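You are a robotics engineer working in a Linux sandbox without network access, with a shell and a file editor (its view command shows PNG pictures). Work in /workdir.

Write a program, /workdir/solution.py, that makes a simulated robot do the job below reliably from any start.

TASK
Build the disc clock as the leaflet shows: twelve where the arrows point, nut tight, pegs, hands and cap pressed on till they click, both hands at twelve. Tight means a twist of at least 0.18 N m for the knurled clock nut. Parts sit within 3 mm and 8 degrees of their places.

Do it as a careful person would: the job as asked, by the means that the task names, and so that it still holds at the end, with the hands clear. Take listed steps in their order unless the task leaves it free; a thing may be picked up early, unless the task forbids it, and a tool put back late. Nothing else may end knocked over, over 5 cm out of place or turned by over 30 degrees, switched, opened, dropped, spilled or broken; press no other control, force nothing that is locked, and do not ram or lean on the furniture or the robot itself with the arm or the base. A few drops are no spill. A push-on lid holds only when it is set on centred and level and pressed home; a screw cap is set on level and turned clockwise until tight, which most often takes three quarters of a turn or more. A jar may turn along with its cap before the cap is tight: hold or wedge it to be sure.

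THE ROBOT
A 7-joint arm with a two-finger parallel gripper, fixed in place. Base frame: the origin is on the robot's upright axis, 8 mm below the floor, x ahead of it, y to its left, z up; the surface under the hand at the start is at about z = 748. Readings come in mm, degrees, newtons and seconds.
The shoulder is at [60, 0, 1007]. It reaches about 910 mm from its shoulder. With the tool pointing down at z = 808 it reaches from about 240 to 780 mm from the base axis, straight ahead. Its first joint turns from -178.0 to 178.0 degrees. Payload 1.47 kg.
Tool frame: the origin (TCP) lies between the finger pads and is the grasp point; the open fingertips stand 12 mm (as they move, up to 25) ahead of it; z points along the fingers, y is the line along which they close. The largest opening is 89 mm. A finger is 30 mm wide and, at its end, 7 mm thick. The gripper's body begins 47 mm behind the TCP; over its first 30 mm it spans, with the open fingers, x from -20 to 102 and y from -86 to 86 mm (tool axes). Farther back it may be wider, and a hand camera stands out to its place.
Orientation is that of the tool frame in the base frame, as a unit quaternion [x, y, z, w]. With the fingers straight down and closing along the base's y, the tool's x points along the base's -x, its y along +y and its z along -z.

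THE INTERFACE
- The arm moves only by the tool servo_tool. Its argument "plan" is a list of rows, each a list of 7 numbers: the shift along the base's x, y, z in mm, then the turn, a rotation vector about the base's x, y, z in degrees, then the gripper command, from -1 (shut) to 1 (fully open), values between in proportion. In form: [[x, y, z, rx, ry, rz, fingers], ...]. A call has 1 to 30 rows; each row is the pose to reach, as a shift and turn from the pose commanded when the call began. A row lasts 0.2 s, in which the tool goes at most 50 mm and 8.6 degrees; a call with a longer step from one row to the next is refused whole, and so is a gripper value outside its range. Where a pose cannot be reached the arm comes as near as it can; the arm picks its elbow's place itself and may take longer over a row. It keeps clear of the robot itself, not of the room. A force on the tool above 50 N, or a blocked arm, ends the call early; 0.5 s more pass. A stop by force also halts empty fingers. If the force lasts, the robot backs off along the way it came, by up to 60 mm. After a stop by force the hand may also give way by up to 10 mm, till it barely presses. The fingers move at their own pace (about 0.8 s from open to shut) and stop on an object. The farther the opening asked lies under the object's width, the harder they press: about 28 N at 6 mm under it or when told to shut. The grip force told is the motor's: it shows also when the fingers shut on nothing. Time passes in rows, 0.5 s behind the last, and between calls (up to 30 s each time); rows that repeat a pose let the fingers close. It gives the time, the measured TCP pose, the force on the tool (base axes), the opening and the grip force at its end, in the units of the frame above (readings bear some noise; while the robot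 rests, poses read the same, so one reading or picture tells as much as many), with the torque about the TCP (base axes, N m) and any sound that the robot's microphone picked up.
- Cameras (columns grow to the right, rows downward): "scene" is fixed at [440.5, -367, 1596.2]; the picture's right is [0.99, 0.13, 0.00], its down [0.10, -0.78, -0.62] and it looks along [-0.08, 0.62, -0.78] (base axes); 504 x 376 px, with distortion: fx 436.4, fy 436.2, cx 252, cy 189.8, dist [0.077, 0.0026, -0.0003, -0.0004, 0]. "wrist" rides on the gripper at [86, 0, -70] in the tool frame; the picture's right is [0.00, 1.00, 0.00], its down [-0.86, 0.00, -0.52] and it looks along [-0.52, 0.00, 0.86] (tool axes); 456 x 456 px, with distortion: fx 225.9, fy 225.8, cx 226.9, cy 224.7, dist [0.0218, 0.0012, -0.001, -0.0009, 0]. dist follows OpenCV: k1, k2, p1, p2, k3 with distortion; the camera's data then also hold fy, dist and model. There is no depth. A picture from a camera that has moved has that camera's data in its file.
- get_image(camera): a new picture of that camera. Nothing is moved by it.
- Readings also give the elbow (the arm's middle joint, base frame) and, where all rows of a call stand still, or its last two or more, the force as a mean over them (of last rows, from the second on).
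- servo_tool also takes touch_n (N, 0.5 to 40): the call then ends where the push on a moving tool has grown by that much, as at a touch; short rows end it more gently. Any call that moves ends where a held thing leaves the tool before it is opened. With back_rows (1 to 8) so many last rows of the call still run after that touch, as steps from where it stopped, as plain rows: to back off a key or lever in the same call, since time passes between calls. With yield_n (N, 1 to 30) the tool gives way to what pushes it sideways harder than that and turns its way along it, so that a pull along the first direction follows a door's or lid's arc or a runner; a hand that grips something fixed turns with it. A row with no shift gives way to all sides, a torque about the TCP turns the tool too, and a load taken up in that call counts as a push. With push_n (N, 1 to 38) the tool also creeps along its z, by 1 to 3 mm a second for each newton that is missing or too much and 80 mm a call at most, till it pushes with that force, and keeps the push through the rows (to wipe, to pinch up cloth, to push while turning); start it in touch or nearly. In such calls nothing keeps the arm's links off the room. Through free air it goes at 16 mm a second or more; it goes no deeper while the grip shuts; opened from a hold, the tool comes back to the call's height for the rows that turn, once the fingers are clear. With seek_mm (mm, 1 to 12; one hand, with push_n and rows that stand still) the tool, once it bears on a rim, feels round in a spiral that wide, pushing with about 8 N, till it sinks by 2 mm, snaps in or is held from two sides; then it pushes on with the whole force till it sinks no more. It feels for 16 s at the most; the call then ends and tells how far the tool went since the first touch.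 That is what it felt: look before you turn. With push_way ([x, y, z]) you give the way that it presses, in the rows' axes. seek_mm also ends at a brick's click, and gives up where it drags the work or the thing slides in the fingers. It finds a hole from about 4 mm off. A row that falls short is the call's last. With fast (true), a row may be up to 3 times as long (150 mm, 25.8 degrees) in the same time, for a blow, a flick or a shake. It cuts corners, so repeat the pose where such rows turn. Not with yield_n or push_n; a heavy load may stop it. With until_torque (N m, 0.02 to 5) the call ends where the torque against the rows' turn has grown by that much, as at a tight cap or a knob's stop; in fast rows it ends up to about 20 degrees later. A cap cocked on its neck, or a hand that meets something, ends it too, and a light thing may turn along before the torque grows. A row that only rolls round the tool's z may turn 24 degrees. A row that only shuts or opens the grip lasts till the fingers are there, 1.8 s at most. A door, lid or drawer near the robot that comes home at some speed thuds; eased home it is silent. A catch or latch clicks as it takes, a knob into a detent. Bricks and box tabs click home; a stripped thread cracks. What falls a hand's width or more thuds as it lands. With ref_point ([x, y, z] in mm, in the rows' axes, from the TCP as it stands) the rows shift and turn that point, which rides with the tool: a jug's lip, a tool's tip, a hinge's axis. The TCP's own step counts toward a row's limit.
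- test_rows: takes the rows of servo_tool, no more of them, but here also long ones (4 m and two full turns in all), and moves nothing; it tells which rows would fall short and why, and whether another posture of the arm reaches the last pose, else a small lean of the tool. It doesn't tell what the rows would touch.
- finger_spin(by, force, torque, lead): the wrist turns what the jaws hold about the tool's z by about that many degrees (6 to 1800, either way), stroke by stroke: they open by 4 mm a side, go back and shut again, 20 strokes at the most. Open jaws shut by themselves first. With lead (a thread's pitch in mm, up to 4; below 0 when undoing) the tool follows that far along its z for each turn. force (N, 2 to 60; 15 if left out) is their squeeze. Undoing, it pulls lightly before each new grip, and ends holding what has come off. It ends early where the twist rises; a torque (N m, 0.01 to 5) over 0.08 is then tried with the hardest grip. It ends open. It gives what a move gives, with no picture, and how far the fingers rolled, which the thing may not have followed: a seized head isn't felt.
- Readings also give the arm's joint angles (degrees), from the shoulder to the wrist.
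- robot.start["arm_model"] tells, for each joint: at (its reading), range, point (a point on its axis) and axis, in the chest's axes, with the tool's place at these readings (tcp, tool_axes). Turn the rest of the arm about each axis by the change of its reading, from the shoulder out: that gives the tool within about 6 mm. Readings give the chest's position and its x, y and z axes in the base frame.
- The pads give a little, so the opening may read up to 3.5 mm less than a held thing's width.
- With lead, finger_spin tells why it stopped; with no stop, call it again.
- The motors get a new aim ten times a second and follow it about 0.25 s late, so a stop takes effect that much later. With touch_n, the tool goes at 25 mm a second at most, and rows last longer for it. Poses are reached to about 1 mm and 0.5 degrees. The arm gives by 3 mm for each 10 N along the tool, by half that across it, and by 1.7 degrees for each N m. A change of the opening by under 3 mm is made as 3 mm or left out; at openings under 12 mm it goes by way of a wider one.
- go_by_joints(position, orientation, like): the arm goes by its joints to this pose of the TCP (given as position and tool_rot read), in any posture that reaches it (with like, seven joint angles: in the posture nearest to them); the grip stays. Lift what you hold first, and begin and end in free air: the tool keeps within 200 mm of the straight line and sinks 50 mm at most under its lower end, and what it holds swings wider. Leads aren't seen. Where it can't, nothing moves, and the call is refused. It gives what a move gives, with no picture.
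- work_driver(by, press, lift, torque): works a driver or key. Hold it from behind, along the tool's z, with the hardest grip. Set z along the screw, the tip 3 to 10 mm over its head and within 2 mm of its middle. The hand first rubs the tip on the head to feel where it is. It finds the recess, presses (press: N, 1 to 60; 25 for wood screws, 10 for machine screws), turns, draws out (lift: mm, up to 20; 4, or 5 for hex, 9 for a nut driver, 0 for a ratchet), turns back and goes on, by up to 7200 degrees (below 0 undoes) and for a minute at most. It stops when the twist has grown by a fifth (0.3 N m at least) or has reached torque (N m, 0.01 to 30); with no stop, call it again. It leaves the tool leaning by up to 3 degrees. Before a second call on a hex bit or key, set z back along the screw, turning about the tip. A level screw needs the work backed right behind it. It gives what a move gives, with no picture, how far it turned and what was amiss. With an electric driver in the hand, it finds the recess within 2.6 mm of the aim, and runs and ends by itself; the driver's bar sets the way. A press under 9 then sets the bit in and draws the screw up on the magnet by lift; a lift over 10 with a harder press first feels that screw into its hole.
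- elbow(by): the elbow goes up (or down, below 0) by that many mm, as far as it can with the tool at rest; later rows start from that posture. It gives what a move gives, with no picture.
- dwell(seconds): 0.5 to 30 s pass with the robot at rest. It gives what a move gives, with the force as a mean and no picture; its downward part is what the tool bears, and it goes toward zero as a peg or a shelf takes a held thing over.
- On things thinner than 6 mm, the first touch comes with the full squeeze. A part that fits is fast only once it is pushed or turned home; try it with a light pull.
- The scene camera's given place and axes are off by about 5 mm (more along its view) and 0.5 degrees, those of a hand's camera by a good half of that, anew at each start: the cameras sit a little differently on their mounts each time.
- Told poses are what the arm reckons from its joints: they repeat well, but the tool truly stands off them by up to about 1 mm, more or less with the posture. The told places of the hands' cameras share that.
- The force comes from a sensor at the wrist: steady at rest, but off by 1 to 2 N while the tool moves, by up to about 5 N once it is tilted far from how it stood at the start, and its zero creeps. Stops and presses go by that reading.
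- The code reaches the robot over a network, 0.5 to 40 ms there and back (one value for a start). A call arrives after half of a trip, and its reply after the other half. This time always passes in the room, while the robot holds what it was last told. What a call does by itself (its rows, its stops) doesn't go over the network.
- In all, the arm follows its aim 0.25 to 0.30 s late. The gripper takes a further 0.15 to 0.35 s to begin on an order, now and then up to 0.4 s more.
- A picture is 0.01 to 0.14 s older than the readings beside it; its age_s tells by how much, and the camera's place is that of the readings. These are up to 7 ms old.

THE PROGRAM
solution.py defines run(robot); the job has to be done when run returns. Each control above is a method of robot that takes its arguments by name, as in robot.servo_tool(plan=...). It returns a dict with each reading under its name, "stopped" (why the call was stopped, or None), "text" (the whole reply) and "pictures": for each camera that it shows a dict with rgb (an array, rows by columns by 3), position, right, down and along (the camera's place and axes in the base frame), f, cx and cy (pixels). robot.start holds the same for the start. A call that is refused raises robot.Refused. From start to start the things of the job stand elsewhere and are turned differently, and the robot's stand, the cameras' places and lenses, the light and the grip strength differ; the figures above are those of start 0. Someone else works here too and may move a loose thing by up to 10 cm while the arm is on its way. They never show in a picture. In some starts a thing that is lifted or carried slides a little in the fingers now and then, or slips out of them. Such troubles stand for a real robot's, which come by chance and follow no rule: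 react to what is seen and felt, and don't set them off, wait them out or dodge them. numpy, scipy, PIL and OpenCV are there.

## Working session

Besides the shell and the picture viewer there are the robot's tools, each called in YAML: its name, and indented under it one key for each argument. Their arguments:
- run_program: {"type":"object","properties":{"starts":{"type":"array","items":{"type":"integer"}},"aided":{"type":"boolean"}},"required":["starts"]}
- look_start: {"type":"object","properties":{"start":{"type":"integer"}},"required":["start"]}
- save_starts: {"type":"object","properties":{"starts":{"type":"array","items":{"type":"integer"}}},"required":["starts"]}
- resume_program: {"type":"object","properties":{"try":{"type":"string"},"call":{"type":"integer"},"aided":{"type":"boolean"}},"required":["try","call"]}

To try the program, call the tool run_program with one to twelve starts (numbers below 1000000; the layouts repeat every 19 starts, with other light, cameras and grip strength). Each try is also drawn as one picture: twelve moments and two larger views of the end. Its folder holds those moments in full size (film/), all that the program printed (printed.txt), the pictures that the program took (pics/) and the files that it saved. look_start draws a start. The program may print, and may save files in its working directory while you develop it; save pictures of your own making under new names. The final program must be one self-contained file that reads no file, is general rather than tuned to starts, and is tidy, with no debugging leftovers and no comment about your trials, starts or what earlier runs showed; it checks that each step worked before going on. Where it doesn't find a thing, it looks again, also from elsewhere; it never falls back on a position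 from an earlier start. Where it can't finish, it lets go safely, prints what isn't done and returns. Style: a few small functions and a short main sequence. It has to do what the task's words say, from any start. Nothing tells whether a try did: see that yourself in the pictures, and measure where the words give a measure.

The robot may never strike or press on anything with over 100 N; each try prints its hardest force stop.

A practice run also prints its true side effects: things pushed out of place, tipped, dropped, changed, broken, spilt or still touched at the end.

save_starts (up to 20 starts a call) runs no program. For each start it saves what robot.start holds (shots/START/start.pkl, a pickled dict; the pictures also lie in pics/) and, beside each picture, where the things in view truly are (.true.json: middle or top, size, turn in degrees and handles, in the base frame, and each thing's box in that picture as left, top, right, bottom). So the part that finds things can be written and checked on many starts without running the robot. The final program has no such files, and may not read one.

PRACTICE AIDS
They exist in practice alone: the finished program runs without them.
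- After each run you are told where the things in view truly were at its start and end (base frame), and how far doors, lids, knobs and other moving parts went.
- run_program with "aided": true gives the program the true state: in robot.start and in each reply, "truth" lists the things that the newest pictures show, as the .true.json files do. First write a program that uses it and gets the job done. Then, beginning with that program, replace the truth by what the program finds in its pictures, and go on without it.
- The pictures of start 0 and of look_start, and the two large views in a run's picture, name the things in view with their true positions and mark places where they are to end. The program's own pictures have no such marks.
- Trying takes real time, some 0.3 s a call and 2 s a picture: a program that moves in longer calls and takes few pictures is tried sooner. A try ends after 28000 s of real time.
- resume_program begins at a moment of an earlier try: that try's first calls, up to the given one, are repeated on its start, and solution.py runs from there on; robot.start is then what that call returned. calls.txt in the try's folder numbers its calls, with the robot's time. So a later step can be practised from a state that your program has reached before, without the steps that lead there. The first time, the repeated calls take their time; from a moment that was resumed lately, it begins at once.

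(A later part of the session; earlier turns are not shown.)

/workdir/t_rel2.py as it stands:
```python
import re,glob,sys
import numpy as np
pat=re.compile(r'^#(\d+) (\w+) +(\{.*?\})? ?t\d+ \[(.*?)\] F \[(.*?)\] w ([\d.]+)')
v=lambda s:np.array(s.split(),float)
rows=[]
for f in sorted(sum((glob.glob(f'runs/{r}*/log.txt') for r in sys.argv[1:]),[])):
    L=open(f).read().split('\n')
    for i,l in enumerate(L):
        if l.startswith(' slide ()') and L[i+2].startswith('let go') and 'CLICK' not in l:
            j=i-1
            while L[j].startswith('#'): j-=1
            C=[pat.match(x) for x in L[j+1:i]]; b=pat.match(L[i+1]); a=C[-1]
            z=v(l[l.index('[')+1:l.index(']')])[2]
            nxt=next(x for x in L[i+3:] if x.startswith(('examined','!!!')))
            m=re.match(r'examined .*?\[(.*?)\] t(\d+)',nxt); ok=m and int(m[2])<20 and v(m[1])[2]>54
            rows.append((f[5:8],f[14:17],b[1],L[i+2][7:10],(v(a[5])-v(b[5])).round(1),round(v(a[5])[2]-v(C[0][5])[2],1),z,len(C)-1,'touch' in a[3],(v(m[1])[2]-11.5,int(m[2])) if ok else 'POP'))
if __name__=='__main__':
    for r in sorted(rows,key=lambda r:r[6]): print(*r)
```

```bash
cd /workdir && cat src/60_grasp.py
```

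```text
# ---------------------------------------------------------------- taking and setting down

HOVER = 32
UPRIGHT = 8         # a part tilted less than this is taken to stand
OVERTURNED = 110    # a part tilted further than this cannot be stood up in one move


@dataclass
class Grasp:
    tool: np.ndarray
    width: int
    opening: int
    score: float


def best_grasp(part, relief, yaw, lean, exact):
    """The best grip with the tool turned that way. An exact one leaves the part's foot free."""
    shape, tool = part.shape, placed(pointing(yaw, lean), part.middle)
    across = apply(inv(tool) @ part.pose, shape.corners)[:, 1]
    width = round(np.ptp(across))
    tip, span = tip_of(width), 0 if exact else shape.length
    tool = tool @ shifted(0, (across.max() + across.min()) / 2, -tip)
    sides, rises = np.arange(-15 - span, 15.1 + span, 1.5), np.arange(-7, 14, 0.5)
    shifts = apply(turned(z=yaw), lattice(sides, 0, rises)).reshape(len(sides), -1, 3)
    axis, length = (apply(inv(tool), apply(part.pose, line) - shifts[:, :, None]) for line in
                    (np.outer(np.linspace(*shape.band, 12), UP), np.linspace([0, 0, 2], [span, 0, 2], 20)))
    hold, on_blade = (np.clip(np.minimum(15 - abs(line[..., 0]), tip - line[..., 2]) / 4, 0, 1).mean(2) for line in (axis, length))
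    if span:
        hold = np.maximum(hold * (abs(part.pose[2, 2]) > 0.9), 3 * on_blade)
    if exact:
        pads = apply(inv(part.pose), apply(tool, lattice([-15, 15], 0, tip)) + shifts[:, :, None])
        hold *= pads[..., 2].min(2) > max(shape.band[0] + 0.9, 2.2 * norm(part.pose[:2, 2]))
    elif tilt_of(part.pose) > OVERTURNED and not span:
        hold *= sides[:, None] > 8
    options = []
    for slack, margin, merit in ((12, 4, 0.45), (8, 2.5, 0.3), (5, 1.2, 0)):
        body = apply(tool, gripper(width if exact else width // 3, width + slack, margin))
        gaps = np.array([[relief.gap(body + shift)] for shift in shifts[:, 0]]) + rises - rises[0]
        scores = np.where((gaps > 0.2 + 0.7 * exact) & (hold > 0.3), hold + merit - abs(sides[:, None]) / 150 - abs(lean) / 60, -np.inf)
        options.append(Grasp(pose(shifts.reshape(-1, 3)[scores.argmax()]) @ tool, width, width + slack, scores.max()))
    return max(options, key=lambda grasp: grasp.score)


def grasps(bench, part, exact, leans):
    """The free grips on a part that the arm reaches, the best first."""
    relief, found, tilted = bench.relief([part]), [], np.sin(np.radians(tilt_of(part.pose)))
    heading = bearing(part.pose[:, 0 if part.shape.length else 2])
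    any_way = not part.shape.length and not (exact and tilted > 0.02)
    for turn, lean in product(range(0, 360, 15 if any_way else 180), {sign * lean for lean in leans for sign in (1, -1)}):
        grasp = best_grasp(part, relief, heading + turn, lean, exact)
        grasp.score -= tilted * abs(np.sin(np.radians(turn)) if part.shape in (DISC, NUT) else np.sin(np.radians(2 * turn)) / 2)
        grasp.score -= abs(wrapped(heading + turn - bench.arm.outward(part.middle))) / 2000
        found.append(grasp)
    return (grasp for grasp in sorted(found, key=lambda grasp: -grasp.score)
            if grasp.score > -np.inf and all(bench.reaches(shifted(z=HOVER + more) @ grasp.tool) for more in (0, 8)))


def way_down(bench, relief, part, grasp, places, any_yaw=True, drop=0):
    """The first of the places, turned as suits the arm, where the gripped part can be let go, or None."""
    def fall(place):
        return max(-relief.gap(apply(place @ grip, body)), 0)

    def awkwardness(place):
        tool = place @ grip
        if part.shape.length:
            front = place[:, int(tilt_of(place) > OVERTURNED)]
        else:
            front = place[:, 2] if 5 < tilt_of(place) < 175 else tool[:, 0]
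        return (fall(place) + abs(apart(apply(tool, -300 * UP), bench.arm.shoulder) - 420) / 200
                - front @ turned(z=bench.arm.outward(tool[:3, 3]))[:, 0])

    grip, body = inv(part.pose) @ grasp.tool, gripper(grasp.width, grasp.width + 7, 1.5)
    for place in places:
        options = [spun(place, 0, 0, yaw) for yaw in range(0, 360 if any_yaw else 1, 10)]
        for option in sorted((option for option in options if fall(option) <= drop), key=awkwardness):
            option = shifted(z=fall(option)) @ option
            if all(bench.reaches(shifted(z=lift) @ option @ grip) for lift in (0, 60)):
                return option
    return None


def pick(bench, part, grasp):
    arm = bench.arm
    bench.travel(shifted(z=HOVER) @ grasp.tool, grasp.opening)
    if arm.move(grasp.tool, step=4, rest=1, touch_n=5) and arm.pose[2, 3] > grasp.tool[2, 3] + 2:
        raise Trouble(f"the fingers met something beside the {part.shape.name}")
    if arm.grip(0) < 2:
        arm.grip(grasp.opening)
        raise Trouble(f"the fingers missed the {part.shape.name}")
    held = inv(arm.pose) @ part.pose
    held[1, 3] = (inv(grasp.tool) @ part.pose)[1, 3]
    bench.held, bench.held_width, arm.clicked = Part(part.shape, held), arm.reading["width"], False
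    bench.loose.remove(part)


def let_go(bench):
    """Opens the fingers a little; gives the part as it then stands."""
    part = Part(bench.held.shape, bench.arm.pose @ bench.held.pose)
    bench.arm.grip(min(round(bench.arm.reading["width"]) + 8, WIDEST))
    bench.held = None
    bench.loose.append(part)
    return part


def set_down(bench, place):
    tool = place @ inv(bench.held.pose)
    bench.travel(shifted(z=12) @ tool)
    bench.arm.move(shifted(z=-3) @ tool, step=1, touch_n=3)
    bench.expect_free(None)
    part = let_go(bench)
    if abs(tool[2, 1]) > 0.3:       # the part leans on the lower finger, which would tip it back if it rose
        bench.arm.move(bench.arm.pose @ shifted(z=-25), step=3)
    return part


def free_spots(bench, part, reserved=()):
    """Places on the table with room all round, and more of it toward tall things; those near the part first."""
    relief = Relief([*reserved, bench.face, *bench.fixtures, *bench.loose], bench.jig[:3, 3])
    spots = apply(bench.jig, lattice(range(-110, 111, 10), range(-430, 250, 10), 0))
    rooms = relief.room(spots, relief.table)
    merit = (np.minimum(rooms, 50 + part.shape.length) - apart(spots, part.middle) / 50
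             - np.maximum(apart(spots, bench.arm.shoulder) - 580, 0) / 3
             - 3 * Relief([Part(WORK_ROOM, bench.jig)], bench.jig[:3, 3]).under(spots))
    chosen = []
    for k in np.argsort(-merit):
        if all(apart(spots[k], other) > 45 for other in chosen) and (not chosen or rooms[k] > 30):
            chosen.append(spots[k])
    return chosen[:8]


def places_on_face(bench):
    """Free places on the face, which is high enough for the hand to lie level beside it."""
    relief, sides = bench.relief(), sorted(range(0, 360, 15), key=lambda side: abs(wrapped(side - FREE_SIDE)))
    places = [bench.face.pose @ turned(z=side) @ shifted(radius, 0, FACE.height) for radius in (62, 48) for side in sides]
    return [place for place in places if relief.gap(apply(place, circle(12, 1))) > 0]


def ways_to_stand(bench, part, spots):
    stands = [peg.pose @ shifted(z=RED_PEG.height) for peg in bench.built[::-1] if peg.shape is RED_PEG is not part.shape]
    places = places_on_face(bench) + stands + [pose(spot) for spot in spots]
    return ((grasp, places, 0) for grasp in grasps(bench, part, True, (0, 4, 8, 15, 22, 30)))


def ways_to_park(bench, part, spots, turn, leans=(0, 10, 20, 30, 40), drop=13):
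    """Grips and places that bring a part to a free spot, turned toward upright by so many degrees."""
    for grasp in grasps(bench, part, False, leans):
        hinge = np.cross(part.pose[:3, 2], UP) if 1 < tilt_of(part.pose) < 160 else grasp.tool[:3, 1]
        resting = Part(part.shape, spun(part.pose, *hinge / norm(hinge) * turn))
        yield grasp, [pose(spot - resting.lowest) @ resting.pose for spot in spots], drop


def rearrange(bench, part, reserved=()):
    """Stands a peg or the cap up if one move does that; else brings the part to where there is room, if it can."""
    relief, tilt, spots = bench.relief([part]), tilt_of(part.pose), free_spots(bench, part, reserved)
    if reserved or tilt < 1:
        better = []
    elif part.shape.length and tilt > OVERTURNED:
        better = ways_to_park(bench, part, spots, 110, (32, 36), 42)
    elif part.shape.length or part.shape.radius > 10:
        better = ways_to_park(bench, part, spots, tilt if tilt < 20 else 40)
    elif tilt > OVERTURNED:
        better = chain(ways_to_park(bench, part, [place[:3, 3] for place in places_on_face(bench)], tilt - 90, (0, 4), 2),
                       ways_to_park(bench, part, spots, tilt - 100))
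    else:
        better = ways_to_stand(bench, part, spots)
    for grasp, places, drop in chain(better, ways_to_park(bench, part, spots, 0)):
        place = way_down(bench, relief, part, grasp, places, drop=drop)
        if place is not None:
            pick(bench, part, grasp)
            return set_down(bench, place)
    return None


def strokes(bench, part, low, full):
    """Straight pushes that give a part more room, the best first: where each begins, with x its way, and its length."""
    frames = [placed(bench.jig @ turned(z=heading), part.lowest) for heading in range(0, 360, 15)]
    lengths, corners = np.arange(0, 150, 10), apply(part.pose, part.shape.corners)
    shifts = np.array([np.outer(lengths, frame[:3, 0]) for frame in frames])[:, :, None]
    core = (corners - part.middle) * [0.7, 0.7, 0.5] + part.middle + shifts
    blocked = (low.under(core) > core[..., 2]).any(2) & (lengths > 0)
    rooms = np.minimum(full.room(corners + shifts, part.lowest[2] + 2).min(2), 12)
    gains = np.where(blocked.cumsum(1), 0, rooms - rooms[0, 0] - lengths / 30)
    return [(frames[k], lengths[gains[k].argmax()]) for k in np.argsort(-gains.max(1)) if gains[k].max() > 0]


def behind(part, frame, attitude, opening):
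    """The tool pose that has the lower fingertip just behind the part, as seen along the frame's x."""
    finger = apply(attitude, lattice([-15, 15], np.array([-1, 1]) * 7 if not opening else
                                     -np.sign(attitude[2, 1]) * (opening / 2 + np.array([0, 7])), tip_of(opening) - np.array([0, 12])))
    side = np.sign(attitude[1, 2]) * bool(opening)
    back = apply(inv(frame) @ part.pose, part.shape.corners)[:, 0].min() - 3
    return frame @ shifted(back - finger[:, 0].max(), side * (4 - (side * finger[:, 1]).max()), 2 - finger[:, 2].min()) @ attitude


def nudge(bench, part):
    """Pushes a part aside with the shut fingers or, under the face's rim, with the lower one of the slanted hand."""
    arm, full = bench.arm, bench.relief([part])
    low, opening, slants = full, 0, [turned()]
    if bench.is_covered(part):
        low, opening = bench.relief([part, bench.face, *bench.built]), 80
        slants = [turned(z=skew) @ turned(x=sign * slant)
                  for skew in (0, 25, -25, 45, -45) for slant in (42, 46, 50, 54) for sign in (1, -1)]
    for (frame, length), slant, yaw in product(strokes(bench, part, low, full), slants, (0, 180)):
        start = behind(part, frame, slant @ pointing(yaw), opening)
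        end = pose((length + 3) * frame[:3, 0]) @ start
        path = [start @ shifted(z=-80), start, end, end @ shifted(z=-80)]
        body = np.array([apply(tool, gripper(opening, opening, 1)) for tool in path])
        sweeps = (np.linspace(body[:-1], body[1:], count) for count in (1, 20))
        if (all(min(low.gap(swept), full.gap(swept[swept[..., 2] > bench.face.pose[2, 3]])) > 0.5 for swept in sweeps)
                and all(map(bench.reaches, [shifted(z=80) @ path[0], *path]))):
            bench.travel(path[0], opening)
            if not arm.move(start, step=4, touch_n=5):
                arm.move(end, step=4, touch_n=5)
                part.pose = pose((arm.pose - start)[:3, 3]) @ part.pose
            arm.move(arm.pose @ shifted(z=-80), step=8)
            return part
    return None


def improve(bench, part):
    """Rearranges a part or, if it is hemmed in, parks a neighbour or pushes it free; gives the part as it then lies."""
    def distance(other):
        return apart(apply(part.pose, part.shape.corners)[:, None], apply(other.pose, other.shape.points)).min()

    moved = rearrange(bench, part)
    neighbours = sorted((other for other in bench.loose if other is not part and distance(other) < 30), key=distance)
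    if not (moved or any(rearrange(bench, bench.examine(other), [part]) for other in neighbours) or nudge(bench, part)):
        raise Trouble(f"the {part.shape.name} cannot be taken where it lies")
    return bench.examine(moved or part)
```

```bash
cd /workdir && ./S 046_start109 362 400; echo; grep -n "thud" runs/046_start109/log.txt | cut -c1-200; tail -30 runs/046_start109/printed.txt
```

```text
#362 servo {plan: 9, push_n: 1} t725 [251.3 -85. 81.7] F [-0.4 -0. 1. ] w 0.0 
 press 10 CLICK [-0.4 -2. -5.7] 
=== mount [(red peg, 9)] call 362 cpu 27 real 931
#363 servo {plan: 2} t726 [251.7 -85.1 107.1] F [-0.4 0.2 0.1] w 0.0 
#364 servo {plan: 3} t728 [251.7 -85.1 107. ] F [-0.4 0.2 0.2] w 88.8 
#365 go_by t730 [539.9 -40.4 72.4] F [-0.6 0.2 0.3] w 88.8 
#367 go_by t733 [538.4 -8.7 72.3] F [-0.4 0.1 0.2] w 88.8 
#369 go_by t736 [506.5 -16.4 72.9] F [-0.4 0.2 0.2] w 88.8 
examined red peg [525.3 -25.5 17. ] t0 y50 m1.03 im 370
#371 servo {plan: 3} t739 [506.4 -16.4 72.8] F [-0.4 0.2 0.2] w 32.4 
#372 go_by t742 [525. -25.1 70.1] F [-0.5 0.3 0.2] w 32.4 
#373 servo {plan: 10, touch_n: 5} t744 [525.6 -25.2 36.9] F [-0.6 0.2 0.6] w 32.4 
#374 servo {plan: 3} t746 [525.5 -25.2 37.3] F [0.7 0.3 2.8] w 19.9 
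picked sc1.16 o12 lean0 w19.9 at [-0.4 -0. 20.3] 
#375 servo {plan: 2} t747 [524.7 -25.2 61.8] F [-0.4 0.2 0.2] w 19.9 
#376 go_by t748 [474.5 -2.1 76.4] F [-0.7 -0.3 0.3] w 19.9 
#377 go_by t750 [424.2 14.2 90. ] F [-0.4 0.1 0.3] w 19.9 
#378 go_by t751 [371.5 24.9 103.5] F [-0.7 0.3 0.3] w 19.9 
#379 go_by t752 [319.1 28.3 115.5] F [-0.7 0.2 0.1] w 19.9 
#380 go_by t752 [267.9 25. 127.4] F [-0.5 0.2 0.5] w 19.9 
#381 go_by t753 [219.4 16.2 138.3] F [-0.5 0.3 0.3] w 19.9 
#382 go_by t754 [172.3 2.6 149.4] F [-0.7 0.3 0.2] w 19.9 
#383 servo {plan: 5} t757 [171.1 3. 99. ] F [-0.4 0.2 0.3] w 19.9 
 fit find_hole hole [-0.1 0.5 -0. ] m0.92
 fit insert red peg [-0. -0.1 -0. ] m0.46
#385 servo {plan: 6} t758 [171. 3.5 85. ] F [-0.6 0.2 0.3] w 19.9 
#386 servo {plan: 28, touch_n: 2} t763 [171. 3.8 77. ] F [-0.4 0.1 1. ] w 19.9 stopped in row 19: touch
 slide () [171.1 3.5 45.2] 
#387 servo {plan: 3} t764 [170.9 3.7 77.1] F [-0.4 0.2 0.4] w 28.3 heard: thud, thud, thud
let go red peg [171.1 3.4 56.7] t0 y98 m1.00 
#388 servo {plan: 2} t765 [170.9 3.7 102.3] F [-0.5 0.3 0.2] w 28.3 
#389 servo {plan: 3} t768 [171. 3.8 102.3] F [-0.4 0.1 0.2] w 88.8 
#390 go_by t770 [192.8 2. 112.4] F [-0.7 0.2 0.2] w 88.8 
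#392 go_by t773 [168.8 24.6 112.5] F [-0.4 0.1 0.3] w 88.8 
#394 go_by t776 [151.6 -2.6 111.8] F [-0.4 0.2 0.2] w 88.8 
!!! TROUBLE the red peg is not where it was call 395
#396 go_by t778 [ 252.3 -136.7 152.5] F [-0.5 0.2 0.2] w 88.8 
#398 go_by t780 [253.4 44.1 197.8] F [-0.5 0.2 0.3] w 88.8 
#400 go_by t781 [ 430.6 -132.3 164. ] F [-0.7 0.1 0.1] w 88.8 

463:#387 servo {'plan': 3} t764 [170.9   3.7  77.1] F [-0.4  0.2  0.4] w 28.3 q [11 -2  0]  heard: thud, thud, thud
Stopped, as no red peg is to be seen. Not mounted: red peg, brown peg, brown peg, brown peg, brown peg, brown peg, brown peg, brown peg, brown peg, hour hand, minute hand, cap.
```

```bash
cd /workdir && ./S 046_start114 190 228; echo; grep -n "thud" runs/046_start114/log.txt | cut -c1-200; python t_rel2.py 041 046 | tail -40
```

```text
#190 go_by t441 [315.8 62.2 101.5] F [ 2.2 -2. 2.9] w 19.7 
#191 go_by t442 [291.6 67.6 128.6] F [ 3.4 -3.8 3.9] w 19.7 
#192 servo {plan: 5} t444 [291.9 67.8 78. ] F [ 3.4 -3.8 4.1] w 19.7 
#193 servo {plan: 15, touch_n: 3} t447 [292. 67.7 66.3] F [ 3.9 -4. 5.5] w 19.7 stopped in row 15: touch
#194 servo {plan: 3} t449 [292. 67.8 66.3] F [ 3.7 -4. 4. ] w 28.8 
let go red peg [271. 59.3 57. ] t0 y-155 m1.00 
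#195 servo {plan: 2} t450 [291.9 67.9 91.1] F [ 3.6 -3.8 3.9] w 28.8 
#196 servo {plan: 3} t452 [291.7 67.9 91.1] F [ 3.6 -3.6 4.1] w 88.3 
#197 go_by t454 [250.4 55.3 232.6] F [ 0.2 0.2 -0.6] w 88.3 
#198 servo {plan: 9} t457 [250.5 55.7 112.4] F [ 0.2 -0.3 -0.4] w 88.3 
#200 go_by t459 [270.7 80.2 112.1] F [ 0.4 -0.1 -0.3] w 88.3 
#202 go_by t462 [292.1 56.1 112.5] F [ 0.3 -0.3 -0.4] w 88.3 
examined red peg [271. 59. 57.2] t0 y-173 m0.91 im 203
#204 servo {plan: 2} t464 [291.5 55.5 137.1] F [ 0.3 0. -0.7] w 88.3 
#205 servo {plan: 3} t466 [291.5 55.5 137.2] F [ 0.3 0. -0.4] w 31.7 
#206 go_by t469 [270.6 58.6 109.9] F [ 0.4 -0.1 -0.5] w 31.7 
#207 servo {plan: 10, touch_n: 5} t472 [271.9 59.3 77.6] F [ 0. -0.1 -0.3] w 31.7 
#208 servo {plan: 3} t473 [271.9 59.2 77.6] F [ 0.1 -0.1 -0.3] w 19.7 
picked sc1.16 o12 lean0 w19.7 at [-0.2 -0. 20.4] 
#209 servo {plan: 2} t474 [271. 59.8 102.6] F [ 0.1 0.1 -0.6] w 19.7 
#210 go_by t475 [255.5 82.4 99. ] F [ 0.3 0. -0.3] w 19.7 
 fit find_hole hole [-0.8 -0.4 0. ] m0.87
 fit insert red peg [ 0. -0.3 -0. ] m0.55
#212 servo {plan: 6} t477 [253.8 82.6 85.6] F [ 0.1 0.3 -0.3] w 19.7 
#213 servo {plan: 28, touch_n: 2} t480 [252.8 83.2 78.6] F [ 0.1 0.1 -0.7] w 19.7 stopped in row 16: touch
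#214 servo {plan: 3} t482 [254.1 82.7 78.6] F [2.1 1.4 1.1] w 19.7 
#215 servo {plan: 3} t483 [253.7 82.1 81.5] F [ 0. -0.1 -0.2] w 19.7 
#216 servo {plan: 20, touch_n: 2} t485 [254.2 83. 78.6] F [ 0.6 -0. 0.3] w 19.7 stopped in row 10: touch
 slide () [254.2 82.8 46.7] 
#217 servo {plan: 3} t487 [253.4 83.5 78.6] F [-0. 0. -0.4] w 28.3 
let go red peg [254.2 82.8 58.2] t0 y-170 m1.00 
#218 servo {plan: 2} t488 [253.4 82.8 103.5] F [-0.1 0.2 0. ] w 28.3 
#219 servo {plan: 3} t490 [253.4 83.3 103.8] F [ 0.3 0.3 -0.1] w 88.3 
#220 go_by t493 [233.6 77.8 113.4] F [ 0.1 0. -0.3] w 88.3 
#222 go_by t495 [252.8 103.4 113.4] F [ 0.1 0. -0.3] w 88.3 
#224 go_by t498 [274.9 79.4 113. ] F [-0. 0.1 -0.4] w 88.3 
!!! TROUBLE the red peg is not where it was call 225
#226 go_by t501 [ 258.4 -167.6 143.8] F [ 0.1 0.1 -0.2] w 88.3 
#228 go_by t503 [256.1 44. 198. ] F [ 0.1 0. -0.5] w 88.3 

041 104 827 bro [0.  0.  0.5] 1.1 46.7 1 True (np.float64(46.7), 0)
046 108 587 bro [ 0.1 -0.6  0.7] 0.6 46.7 1 True (np.float64(46.4), 0)
046 112 232 red [0.  0.  0.4] 0.7 46.7 3 False (np.float64(47.0), 0)
046 112 374 bro [-0.2  0.   0.7] 0.7 46.7 11 False (np.float64(46.0), 0)
046 113 1032 bro [ 0.2 -0.3  1.2] 1.3 46.7 2 False (np.float64(46.8), 0)
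046 113 1078 bro [-0.1 -0.2  1.1] 0.8 46.7 2 False (np.float64(46.4), 0)
046 114 217 red [ 0.6 -0.   0.7] 0.6 46.7 4 True POP
046 115 272 red [-0.2  0.   0.6] 1.0 46.7 1 True (np.float64(47.0), 0)
046 115 837 bro [-0.3  0.4  1.1] 0.8 46.7 4 False (np.float64(46.7), 0)
046 116 404 red [0.1 0.  0.6] 0.7 46.7 1 True (np.float64(47.1), 0)
046 116 693 bro [ 0.4 -0.1  0.8] 0.7 46.7 2 False (np.float64(45.9), 0)
046 116 779 bro [0.  0.4 0.8] 1.0 46.7 4 False (np.float64(46.4), 0)
046 116 820 bro [-0.6 -0.3  0.8] 0.7 46.7 1 True (np.float64(46.6), 0)
041 100 247 red [0.  0.  0.2] 0.0 46.8 14 True (np.float64(46.9), 0)
041 100 288 red [-0.3 -0.5  0.9] 0.7 46.8 1 True (np.float64(47.2), 0)
041 101 302 red [ 0.1 -0.6  0.4] 0.7 46.8 1 True (np.float64(47.1), 0)
041 103 266 red [ 0.  -0.3  1.2] 1.0 46.8 4 False (np.float64(47.3), 0)
041 106 827 bro [-0.6 -0.4  0.9] 1.0 46.8 1 True (np.float64(46.5), 0)
041 107 574 bro [ 0.3 -0.1  0.1] 0.1 46.8 12 False (np.float64(46.0), 0)
046 110 202 red [ 0.9 -0.3  0.2] 0.8 46.8 9 True (np.float64(46.8), 0)
046 110 335 red [0.3 0.2 0.3] 0.7 46.8 1 True (np.float64(46.8), 0)
046 110 732 bro [0.1 0.2 0.5] 0.7 46.8 3 False (np.float64(46.3), 0)
046 112 729 bro [-0.1  0.   1.3] 1.2 46.8 2 False (np.float64(47.2), 0)
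046 113 524 red [0.  0.5 0.9] 0.8 46.8 4 False (np.float64(46.9), 0)
046 115 322 red [-0.1  0.1  0.3] 0.7 46.8 9 False (np.float64(47.0), 0)
041 105 239 red [0.5 0.2 0.3] 0.6 46.9 1 True (np.float64(46.7), 0)
046 116 868 bro [-0.1  0.   0.1] 0.8 46.9 5 False (np.float64(46.3), 0)
041 104 556 bro [0.5 1.1 0.9] 1.0 47.0 1 True (np.float64(46.7), 0)
046 110 241 red [-0.3  0.4  0.3] 0.7 47.0 4 False (np.float64(46.7), 0)
041 101 219 red [-0.2 -0.9  0.4] 0.9 47.1 1 True (np.float64(47.2), 0)
041 104 764 bro [ 0.5 -0.1  0.3] 0.8 47.1 1 True (np.float64(46.8), 0)
046 112 619 bro [0.  0.1 0.8] 0.7 47.1 4 False (np.float64(46.6), 0)
046 115 792 bro [-0.4 -0.4  0.2] 0.6 47.1 1 True (np.float64(46.9), 0)
046 116 734 bro [ 0.2 -0.4  0.4] 0.6 47.1 1 True (np.float64(46.6), 0)
046 118 278 red [-0.3  0.1  0.4] 0.7 47.1 1 True (np.float64(47.0), 0)
046 118 535 bro [-0.3  0.   0.2] 0.6 47.1 1 True (np.float64(46.8), 0)
041 101 868 bro [ 0.3 -0.2  0.3] 0.7 47.2 1 True (np.float64(46.4), 0)
046 116 363 red [ 0.9 -0.7  0.6] 0.6 47.3 1 True (np.float64(47.2), 0)
041 104 449 red [-0.1 -0.2  0.9] 0.8 48.1 1 True (np.float64(47.0), 0)
046 112 836 bro [-0.9  0.8  0.7] 0.5 49.6 5 True (np.float64(46.8), 0)
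```

```bash
cd /workdir && cat t_rel2.py; python t_rel2.py 041 046 | sed 's/np.float64//' > /tmp/rel.txt; wc -l /tmp/rel.txt; grep -v ', [01])$' /tmp/rel.txt; echo; grep red /tmp/rel.txt | awk '{print}' | cut -c1-90
```

```text
import re,glob,sys
import numpy as np
pat=re.compile(r'^#(\d+) (\w+) +(\{.*?\})? ?t\d+ \[(.*?)\] F \[(.*?)\] w ([\d.]+)')
v=lambda s:np.array(s.split(),float)
rows=[]
for f in sorted(sum((glob.glob(f'runs/{r}*/log.txt') for r in sys.argv[1:]),[])):
    L=open(f).read().split('\n')
    for i,l in enumerate(L):
        if l.startswith(' slide ()') and L[i+2].startswith('let go') and 'CLICK' not in l:
            j=i-1
            while L[j].startswith('#'): j-=1
            C=[pat.match(x) for x in L[j+1:i]]; b=pat.match(L[i+1]); a=C[-1]
            z=v(l[l.index('[')+1:l.index(']')])[2]
            nxt=next(x for x in L[i+3:] if x.startswith(('examined','!!!')))
            m=re.match(r'examined .*?\[(.*?)\] t(\d+)',nxt); ok=m and int(m[2])<20 and v(m[1])[2]>54
            rows.append((f[5:8],f[14:17],b[1],L[i+2][7:10],(v(a[5])-v(b[5])).round(1),round(v(a[5])[2]-v(C[0][5])[2],1),z,len(C)-1,'touch' in a[3],(v(m[1])[2]-11.5,int(m[2])) if ok else 'POP'))
if __name__=='__main__':
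    for r in sorted(rows,key=lambda r:r[6]): print(*r)
196 /tmp/rel.txt
046 111 1430 bro [ 0.  -0.2  0.8] 0.6 38.7 6 False POP
046 111 967 bro [0.1 0.3 0.9] 0.8 40.8 4 True POP
046 109 387 red [ 0.  -0.1  0.6] 0.7 45.2 1 True POP
046 111 928 bro [-0.1  0.   0.5] 0.7 45.3 1 True POP
046 117 605 bro [-0.2  0.4  0.6] 0.8 45.6 1 True POP
046 112 436 bro [-0.5  0.1  1. ] 0.7 45.8 2 False POP
041 103 334 red [ 0.  -0.1  0.6] 0.6 46.0 1 True POP
046 114 217 red [ 0.6 -0.   0.7] 0.6 46.7 4 True POP

041 105 335 red [0.4 0.  1. ] 0.8 45.1 11 False ((45.3), 0)
046 109 387 red [ 0.  -0.1  0.6] 0.7 45.2 1 True POP
046 110 289 red [-0.3 -0.3  2.2] 2.0 45.2 9 False ((47.3), 0)
041 101 347 red [0.5 0.  1.4] 0.9 45.4 1 True ((47.1), 0)
046 112 325 red [0.3 0.  1. ] 0.7 45.4 3 False ((46.1), 0)
041 106 296 red [ 0.  -0.3  0.7] 0.9 45.5 1 True ((47.0), 0)
041 106 385 red [-0.2 -0.4  2.1] 2.2 45.5 11 False ((45.3), 0)
041 107 359 red [0.2 0.  0.8] 1.0 45.5 3 False ((45.7), 0)
046 109 294 red [-0.2 -0.2  0.8] 0.8 45.5 10 False ((46.7), 0)
046 117 335 red [0.1 0.4 0.4] 0.0 45.5 10 False ((47.1), 0)
041 100 197 red [-0.2 -0.5  1.3] 1.3 45.6 1 True ((46.8), 0)
046 118 322 red [0.1 0.1 0.9] 1.1 45.6 2 False ((46.2), 0)
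041 107 313 red [0.3 0.2 0.4] 0.8 45.7 1 True ((47.0), 0)
046 109 346 red [ 0.  -0.2  0.6] 0.5 45.7 11 False ((45.8), 0)
046 111 697 red [ 0.3 -0.1  1.3] 1.1 45.7 2 False ((45.9), 0)
041 100 344 red [ 0.3 -0.1  0.7] 0.5 45.8 11 False ((47.0), 0)
041 103 225 red [ 0.1 -0.5  1.2] 1.0 45.8 1 True ((47.2), 0)
041 104 372 red [-0.1  0.1  1. ] 0.6 45.8 3 False ((47.0), 0)
046 113 442 red [ 0.2 -0.2  1.2] 0.9 45.8 2 False ((46.1), 0)
046 111 886 red [0.2 0.  1.4] 1.2 45.9 2 False ((47.0), 0)
046 113 567 red [-0.1  0.1  0.7] 0.6 45.9 1 True ((46.8), 0)
046 117 285 red [0.3 0.  1.4] 1.3 45.9 1 True ((47.0), 0)
041 103 334 red [ 0.  -0.1  0.6] 0.6 46.0 1 True POP
041 105 281 red [0.1 0.  0.8] 1.1 46.0 4 False ((46.9), 0)
041 106 429 red [-0.3 -0.1  1.1] 0.9 46.0 2 False ((46.1), 0)
041 107 229 red [-0.5 -0.5  1.7] 1.3 46.0 3 False ((46.9), 0)
046 109 246 red [-0.2  0.   1.1] 1.3 46.0 2 False ((46.6), 0)
046 115 374 red [-0.6  0.   1.1] 1.1 46.0 4 False ((47.1), 0)
046 117 379 red [0.3 0.1 0.7] 0.8 46.0 1 True ((46.9), 0)
046 118 370 red [-0.1  0.1  1. ] 1.3 46.0 4 False ((47.1), 0)
046 114 340 red [0.  0.1 0.4] 0.6 46.1 4 True ((47.0), 0)
046 117 247 red [0.1 0.3 0.7] 0.7 46.1 6 False ((46.9), 0)
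046 108 245 red [-0.3  0.4  1. ] 0.8 46.2 4 False ((47.2), 0)
046 116 449 red [0.1 0.2 1. ] 0.9 46.2 1 True ((47.3), 0)
046 118 241 red [ 0.  -0.4  0.8] 1.1 46.2 2 False ((46.1), 0)
041 104 409 red [0.  0.1 0.8] 1.0 46.3 1 True ((47.1), 0)
041 105 200 red [-0.1  0.   0.5] 0.6 46.3 3 False ((47.2), 0)
046 108 296 red [ 0.1 -0.4  1.5] 1.2 46.3 11 False ((47.0), 0)
046 111 802 red [ 0.4 -0.2  1. ] 0.8 46.3 4 False ((46.8), 0)
046 111 842 red [0.  0.1 0.7] 0.6 46.3 1 True ((46.7), 0)
046 114 256 red [ 0.4 -0.2  1. ] 0.9 46.3 1 True ((46.9), 0)
046 115 229 red [0.1 0.2 1.1] 1.0 46.3 1 True ((47.2), 0)
041 107 269 red [-0.1  0.1  0.7] 0.6 46.4 3 False ((47.1), 0)
046 112 193 red [0.2 0.3 0.5] 0.7 46.4 3 True ((47.0), 0)
046 113 376 red [ 0.3 -0.2  1.1] 1.2 46.4 2 False ((46.8), 0)
046 116 324 red [0.1 0.  1.1] 1.3 46.4 1 True ((47.2), 0)
041 104 494 red [ 0.1 -0.2  1.1] 1.3 46.5 2 False ((47.2), 0)
041 106 335 red [0.2 0.1 1.1] 1.1 46.5 1 True ((47.0), 0)
046 108 203 red [-0.1  0.1  0.7] 0.9 46.5 7 False ((47.3), 0)
046 108 347 red [0.1 0.  1.1] 1.0 46.5 8 False ((47.0), 0)
046 114 296 red [-0.5 -0.9  1. ] 1.0 46.5 2 False ((46.4), 0)
046 112 278 red [ 0.2 -0.5  1.2] 1.2 46.6 5 False ((47.2), 0)
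041 101 259 red [0.5 0.  1.3] 0.9 46.7 2 False ((47.0), 0)
041 103 434 red [-0.2 -0.3  1.1] 1.1 46.7 2 False ((47.0), 0)
046 112 232 red [0.  0.  0.4] 0.7 46.7 3 False ((47.0), 0)
046 114 217 red [ 0.6 -0.   0.7] 0.6 46.7 4 True POP
046 115 272 red [-0.2  0.   0.6] 1.0 46.7 1 True ((47.0), 0)
046 116 404 red [0.1 0.  0.6] 0.7 46.7 1 True ((47.1), 0)
041 100 247 red [0.  0.  0.2] 0.0 46.8 14 True ((46.9), 0)
041 100 288 red [-0.3 -0.5  0.9] 0.7 46.8 1 True ((47.2), 0)
041 101 302 red [ 0.1 -0.6  0.4] 0.7 46.8 1 True ((47.1), 0)
041 103 266 red [ 0.  -0.3  1.2] 1.0 46.8 4 False ((47.3), 0)
046 110 202 red [ 0.9 -0.3  0.2] 0.8 46.8 9 True ((46.8), 0)
046 110 335 red [0.3 0.2 0.3] 0.7 46.8 1 True ((46.8), 0)
046 113 524 red [0.  0.5 0.9] 0.8 46.8 4 False ((46.9), 0)
046 115 322 red [-0.1  0.1  0.3] 0.7 46.8 9 False ((47.0), 0)
041 105 239 red [0.5 0.2 0.3] 0.6 46.9 1 True ((46.7), 0)
046 110 241 red [-0.3  0.4  0.3] 0.7 47.0 4 False ((46.7), 0)
041 101 219 red [-0.2 -0.9  0.4] 0.9 47.1 1 True ((47.2), 0)
046 118 278 red [-0.3  0.1  0.4] 0.7 47.1 1 True ((47.0), 0)
046 116 363 red [ 0.9 -0.7  0.6] 0.6 47.3 1 True ((47.2), 0)
041 104 449 red [-0.1 -0.2  0.9] 0.8 48.1 1 True ((47.0), 0)
```

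```bash
cd /workdir; sed -n 1,80p src/20_kit.py
```

```text
# ---------------------------------------------------------------- the kit

@dataclass(eq=False)
class Shape:
    name: str
    colour: str
    pieces: list            # convex pieces, each given by its corners
    radius: float = 0       # of the round side that the fingers hold
    band: tuple = (0, 0)    # from where to where that side reaches along the axis
    length: float = 0       # of a hand, from its axis to its point

    def __post_init__(self):
        self.corners = np.vstack(self.pieces)
        self.height = self.corners[:, 2].max()
        self.middle = np.mean(self.band) * UP
        self.points = np.vstack(np.linspace(self.corners, self.middle, 6, endpoint=False))


@dataclass(eq=False)
class Part:
    shape: Shape
    pose: np.ndarray
    match: float = 1        # how well it agrees with the pictures

    @property
    def middle(self):
        return apply(self.pose, self.shape.middle)

    @property
    def lowest(self):
        """The point under the middle that is level with the lowest corner."""
        return np.r_[self.middle[:2], apply(self.pose, self.shape.corners)[:, 2].min()]


STEM, HUB = lathe((3.5, 0), (4, 0.7), (4, 6)), lathe((8, 0), (8, 6.3), (7.2, 7))
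RED_PEG = Shape("red peg", "red", [STEM, lathe((10, 6), (10, 16.5), (8.6, 18))], 10, (6, 17))
BROWN_PEG = Shape("brown peg", "brown", [STEM, lathe((7, 6), (7, 16.5), (5.6, 18))], 7, (6, 17))
DISC = Shape("centre disc", "brown", [lathe((25.2, 0), (25.2, 5), (24.2, 6))], 25, (0, 6))
NUT = Shape("nut", "brass", [lathe((13, 0), (13, 7.5), (12.4, 8))], 13, (0, 8))
CAP = Shape("cap", "brass", [lathe((6.4, 0), (6.4, 7.3), (5.6, 9.1), (3.9, 10))], 6.5, (0, 8))
HOUR_HAND = Shape("hour hand", "blue", [HUB, blade([(0, 6.3), (39, 4.1), (47, 0.3)], [0, 4])], 8, (0, 7), 47)
MINUTE_HAND = Shape("minute hand", "green", [HUB, blade([(0, 5.1), (62, 3.5), (69, 0.5)], [0, 4])], 8, (0, 7), 69)
SMALL_PARTS = {DISC: 1, NUT: 1, RED_PEG: 4, BROWN_PEG: 8, HOUR_HAND: 1, MINUTE_HAND: 1, CAP: 1}

FACE = Shape("face", "wood", [np.vstack([circle(100, 0, 90), circle(100, 15, 90)])], 100, (0, 15))
DIAL = Shape("dial", "dark", [circle(4.7, 0) + hole for hole in circle(83, FACE.height, 12)])
HOLE = Shape("hole", "dark", [circle(4.7, 0)])
RAILS = Shape("face's rest", "wood", [block(124, 108, 25)])
JIG = Shape("jig", "wood", [block(150, 150, 30)])
MOVEMENT = Shape("movement", "brass", [block(55, 55, 38), lathe((4, 38), (4, 60)), lathe((2, 60), (2, 81))], 22)
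ARROWS = Shape("arrows", "light", [blade(outline, 38) + [0, side, 0] for side in (-17.2, 17.2) for outline in
                                   ([(-16.5, 2.8), (9, 2.8)], [(6.5, 7.8), (22.5, 0)])])
PEG_BOARD = Shape("peg board", "wood", [block(146, 196, 12)])
TRAY = Shape("tray", "wood", [block(115, 195, 6)])
POSTS = Shape("tray's posts", "wood", [block(6, 8, 14) + place for place in lattice([-4, -30.5], [-26, -72], 0)]
              + [circle(radius, 14) + [x, y, 0] for x, y, radius in ((27, 65, 14), (-36, 65, 9), (-36, 18, 5.8))])
LEAFLET = Shape("leaflet", "light", [block(400, 450, 35 + 2.6 * back) + [195 + back, 0, 0] for back in range(0, 101, 10)])
KEEP_OUT = Shape("what lies beyond the table's edge and beside the kit", "light", [block(600, 1600, 2) - [530, 0, 0]]
                 + [block(600, 300, height) - [0, 150 + beside, 0] for beside, height in ((485, 55), (545, 200))])
FREE_SIDE = 130     # from twelve, anticlockwise: where the hand has room to lie level
WORK_ROOM = Shape("room for the face and the level hand", "light",
                  [circle(126, 5), apply(turned(z=FREE_SIDE) @ shifted(200), block(220, 100, 5))])
```

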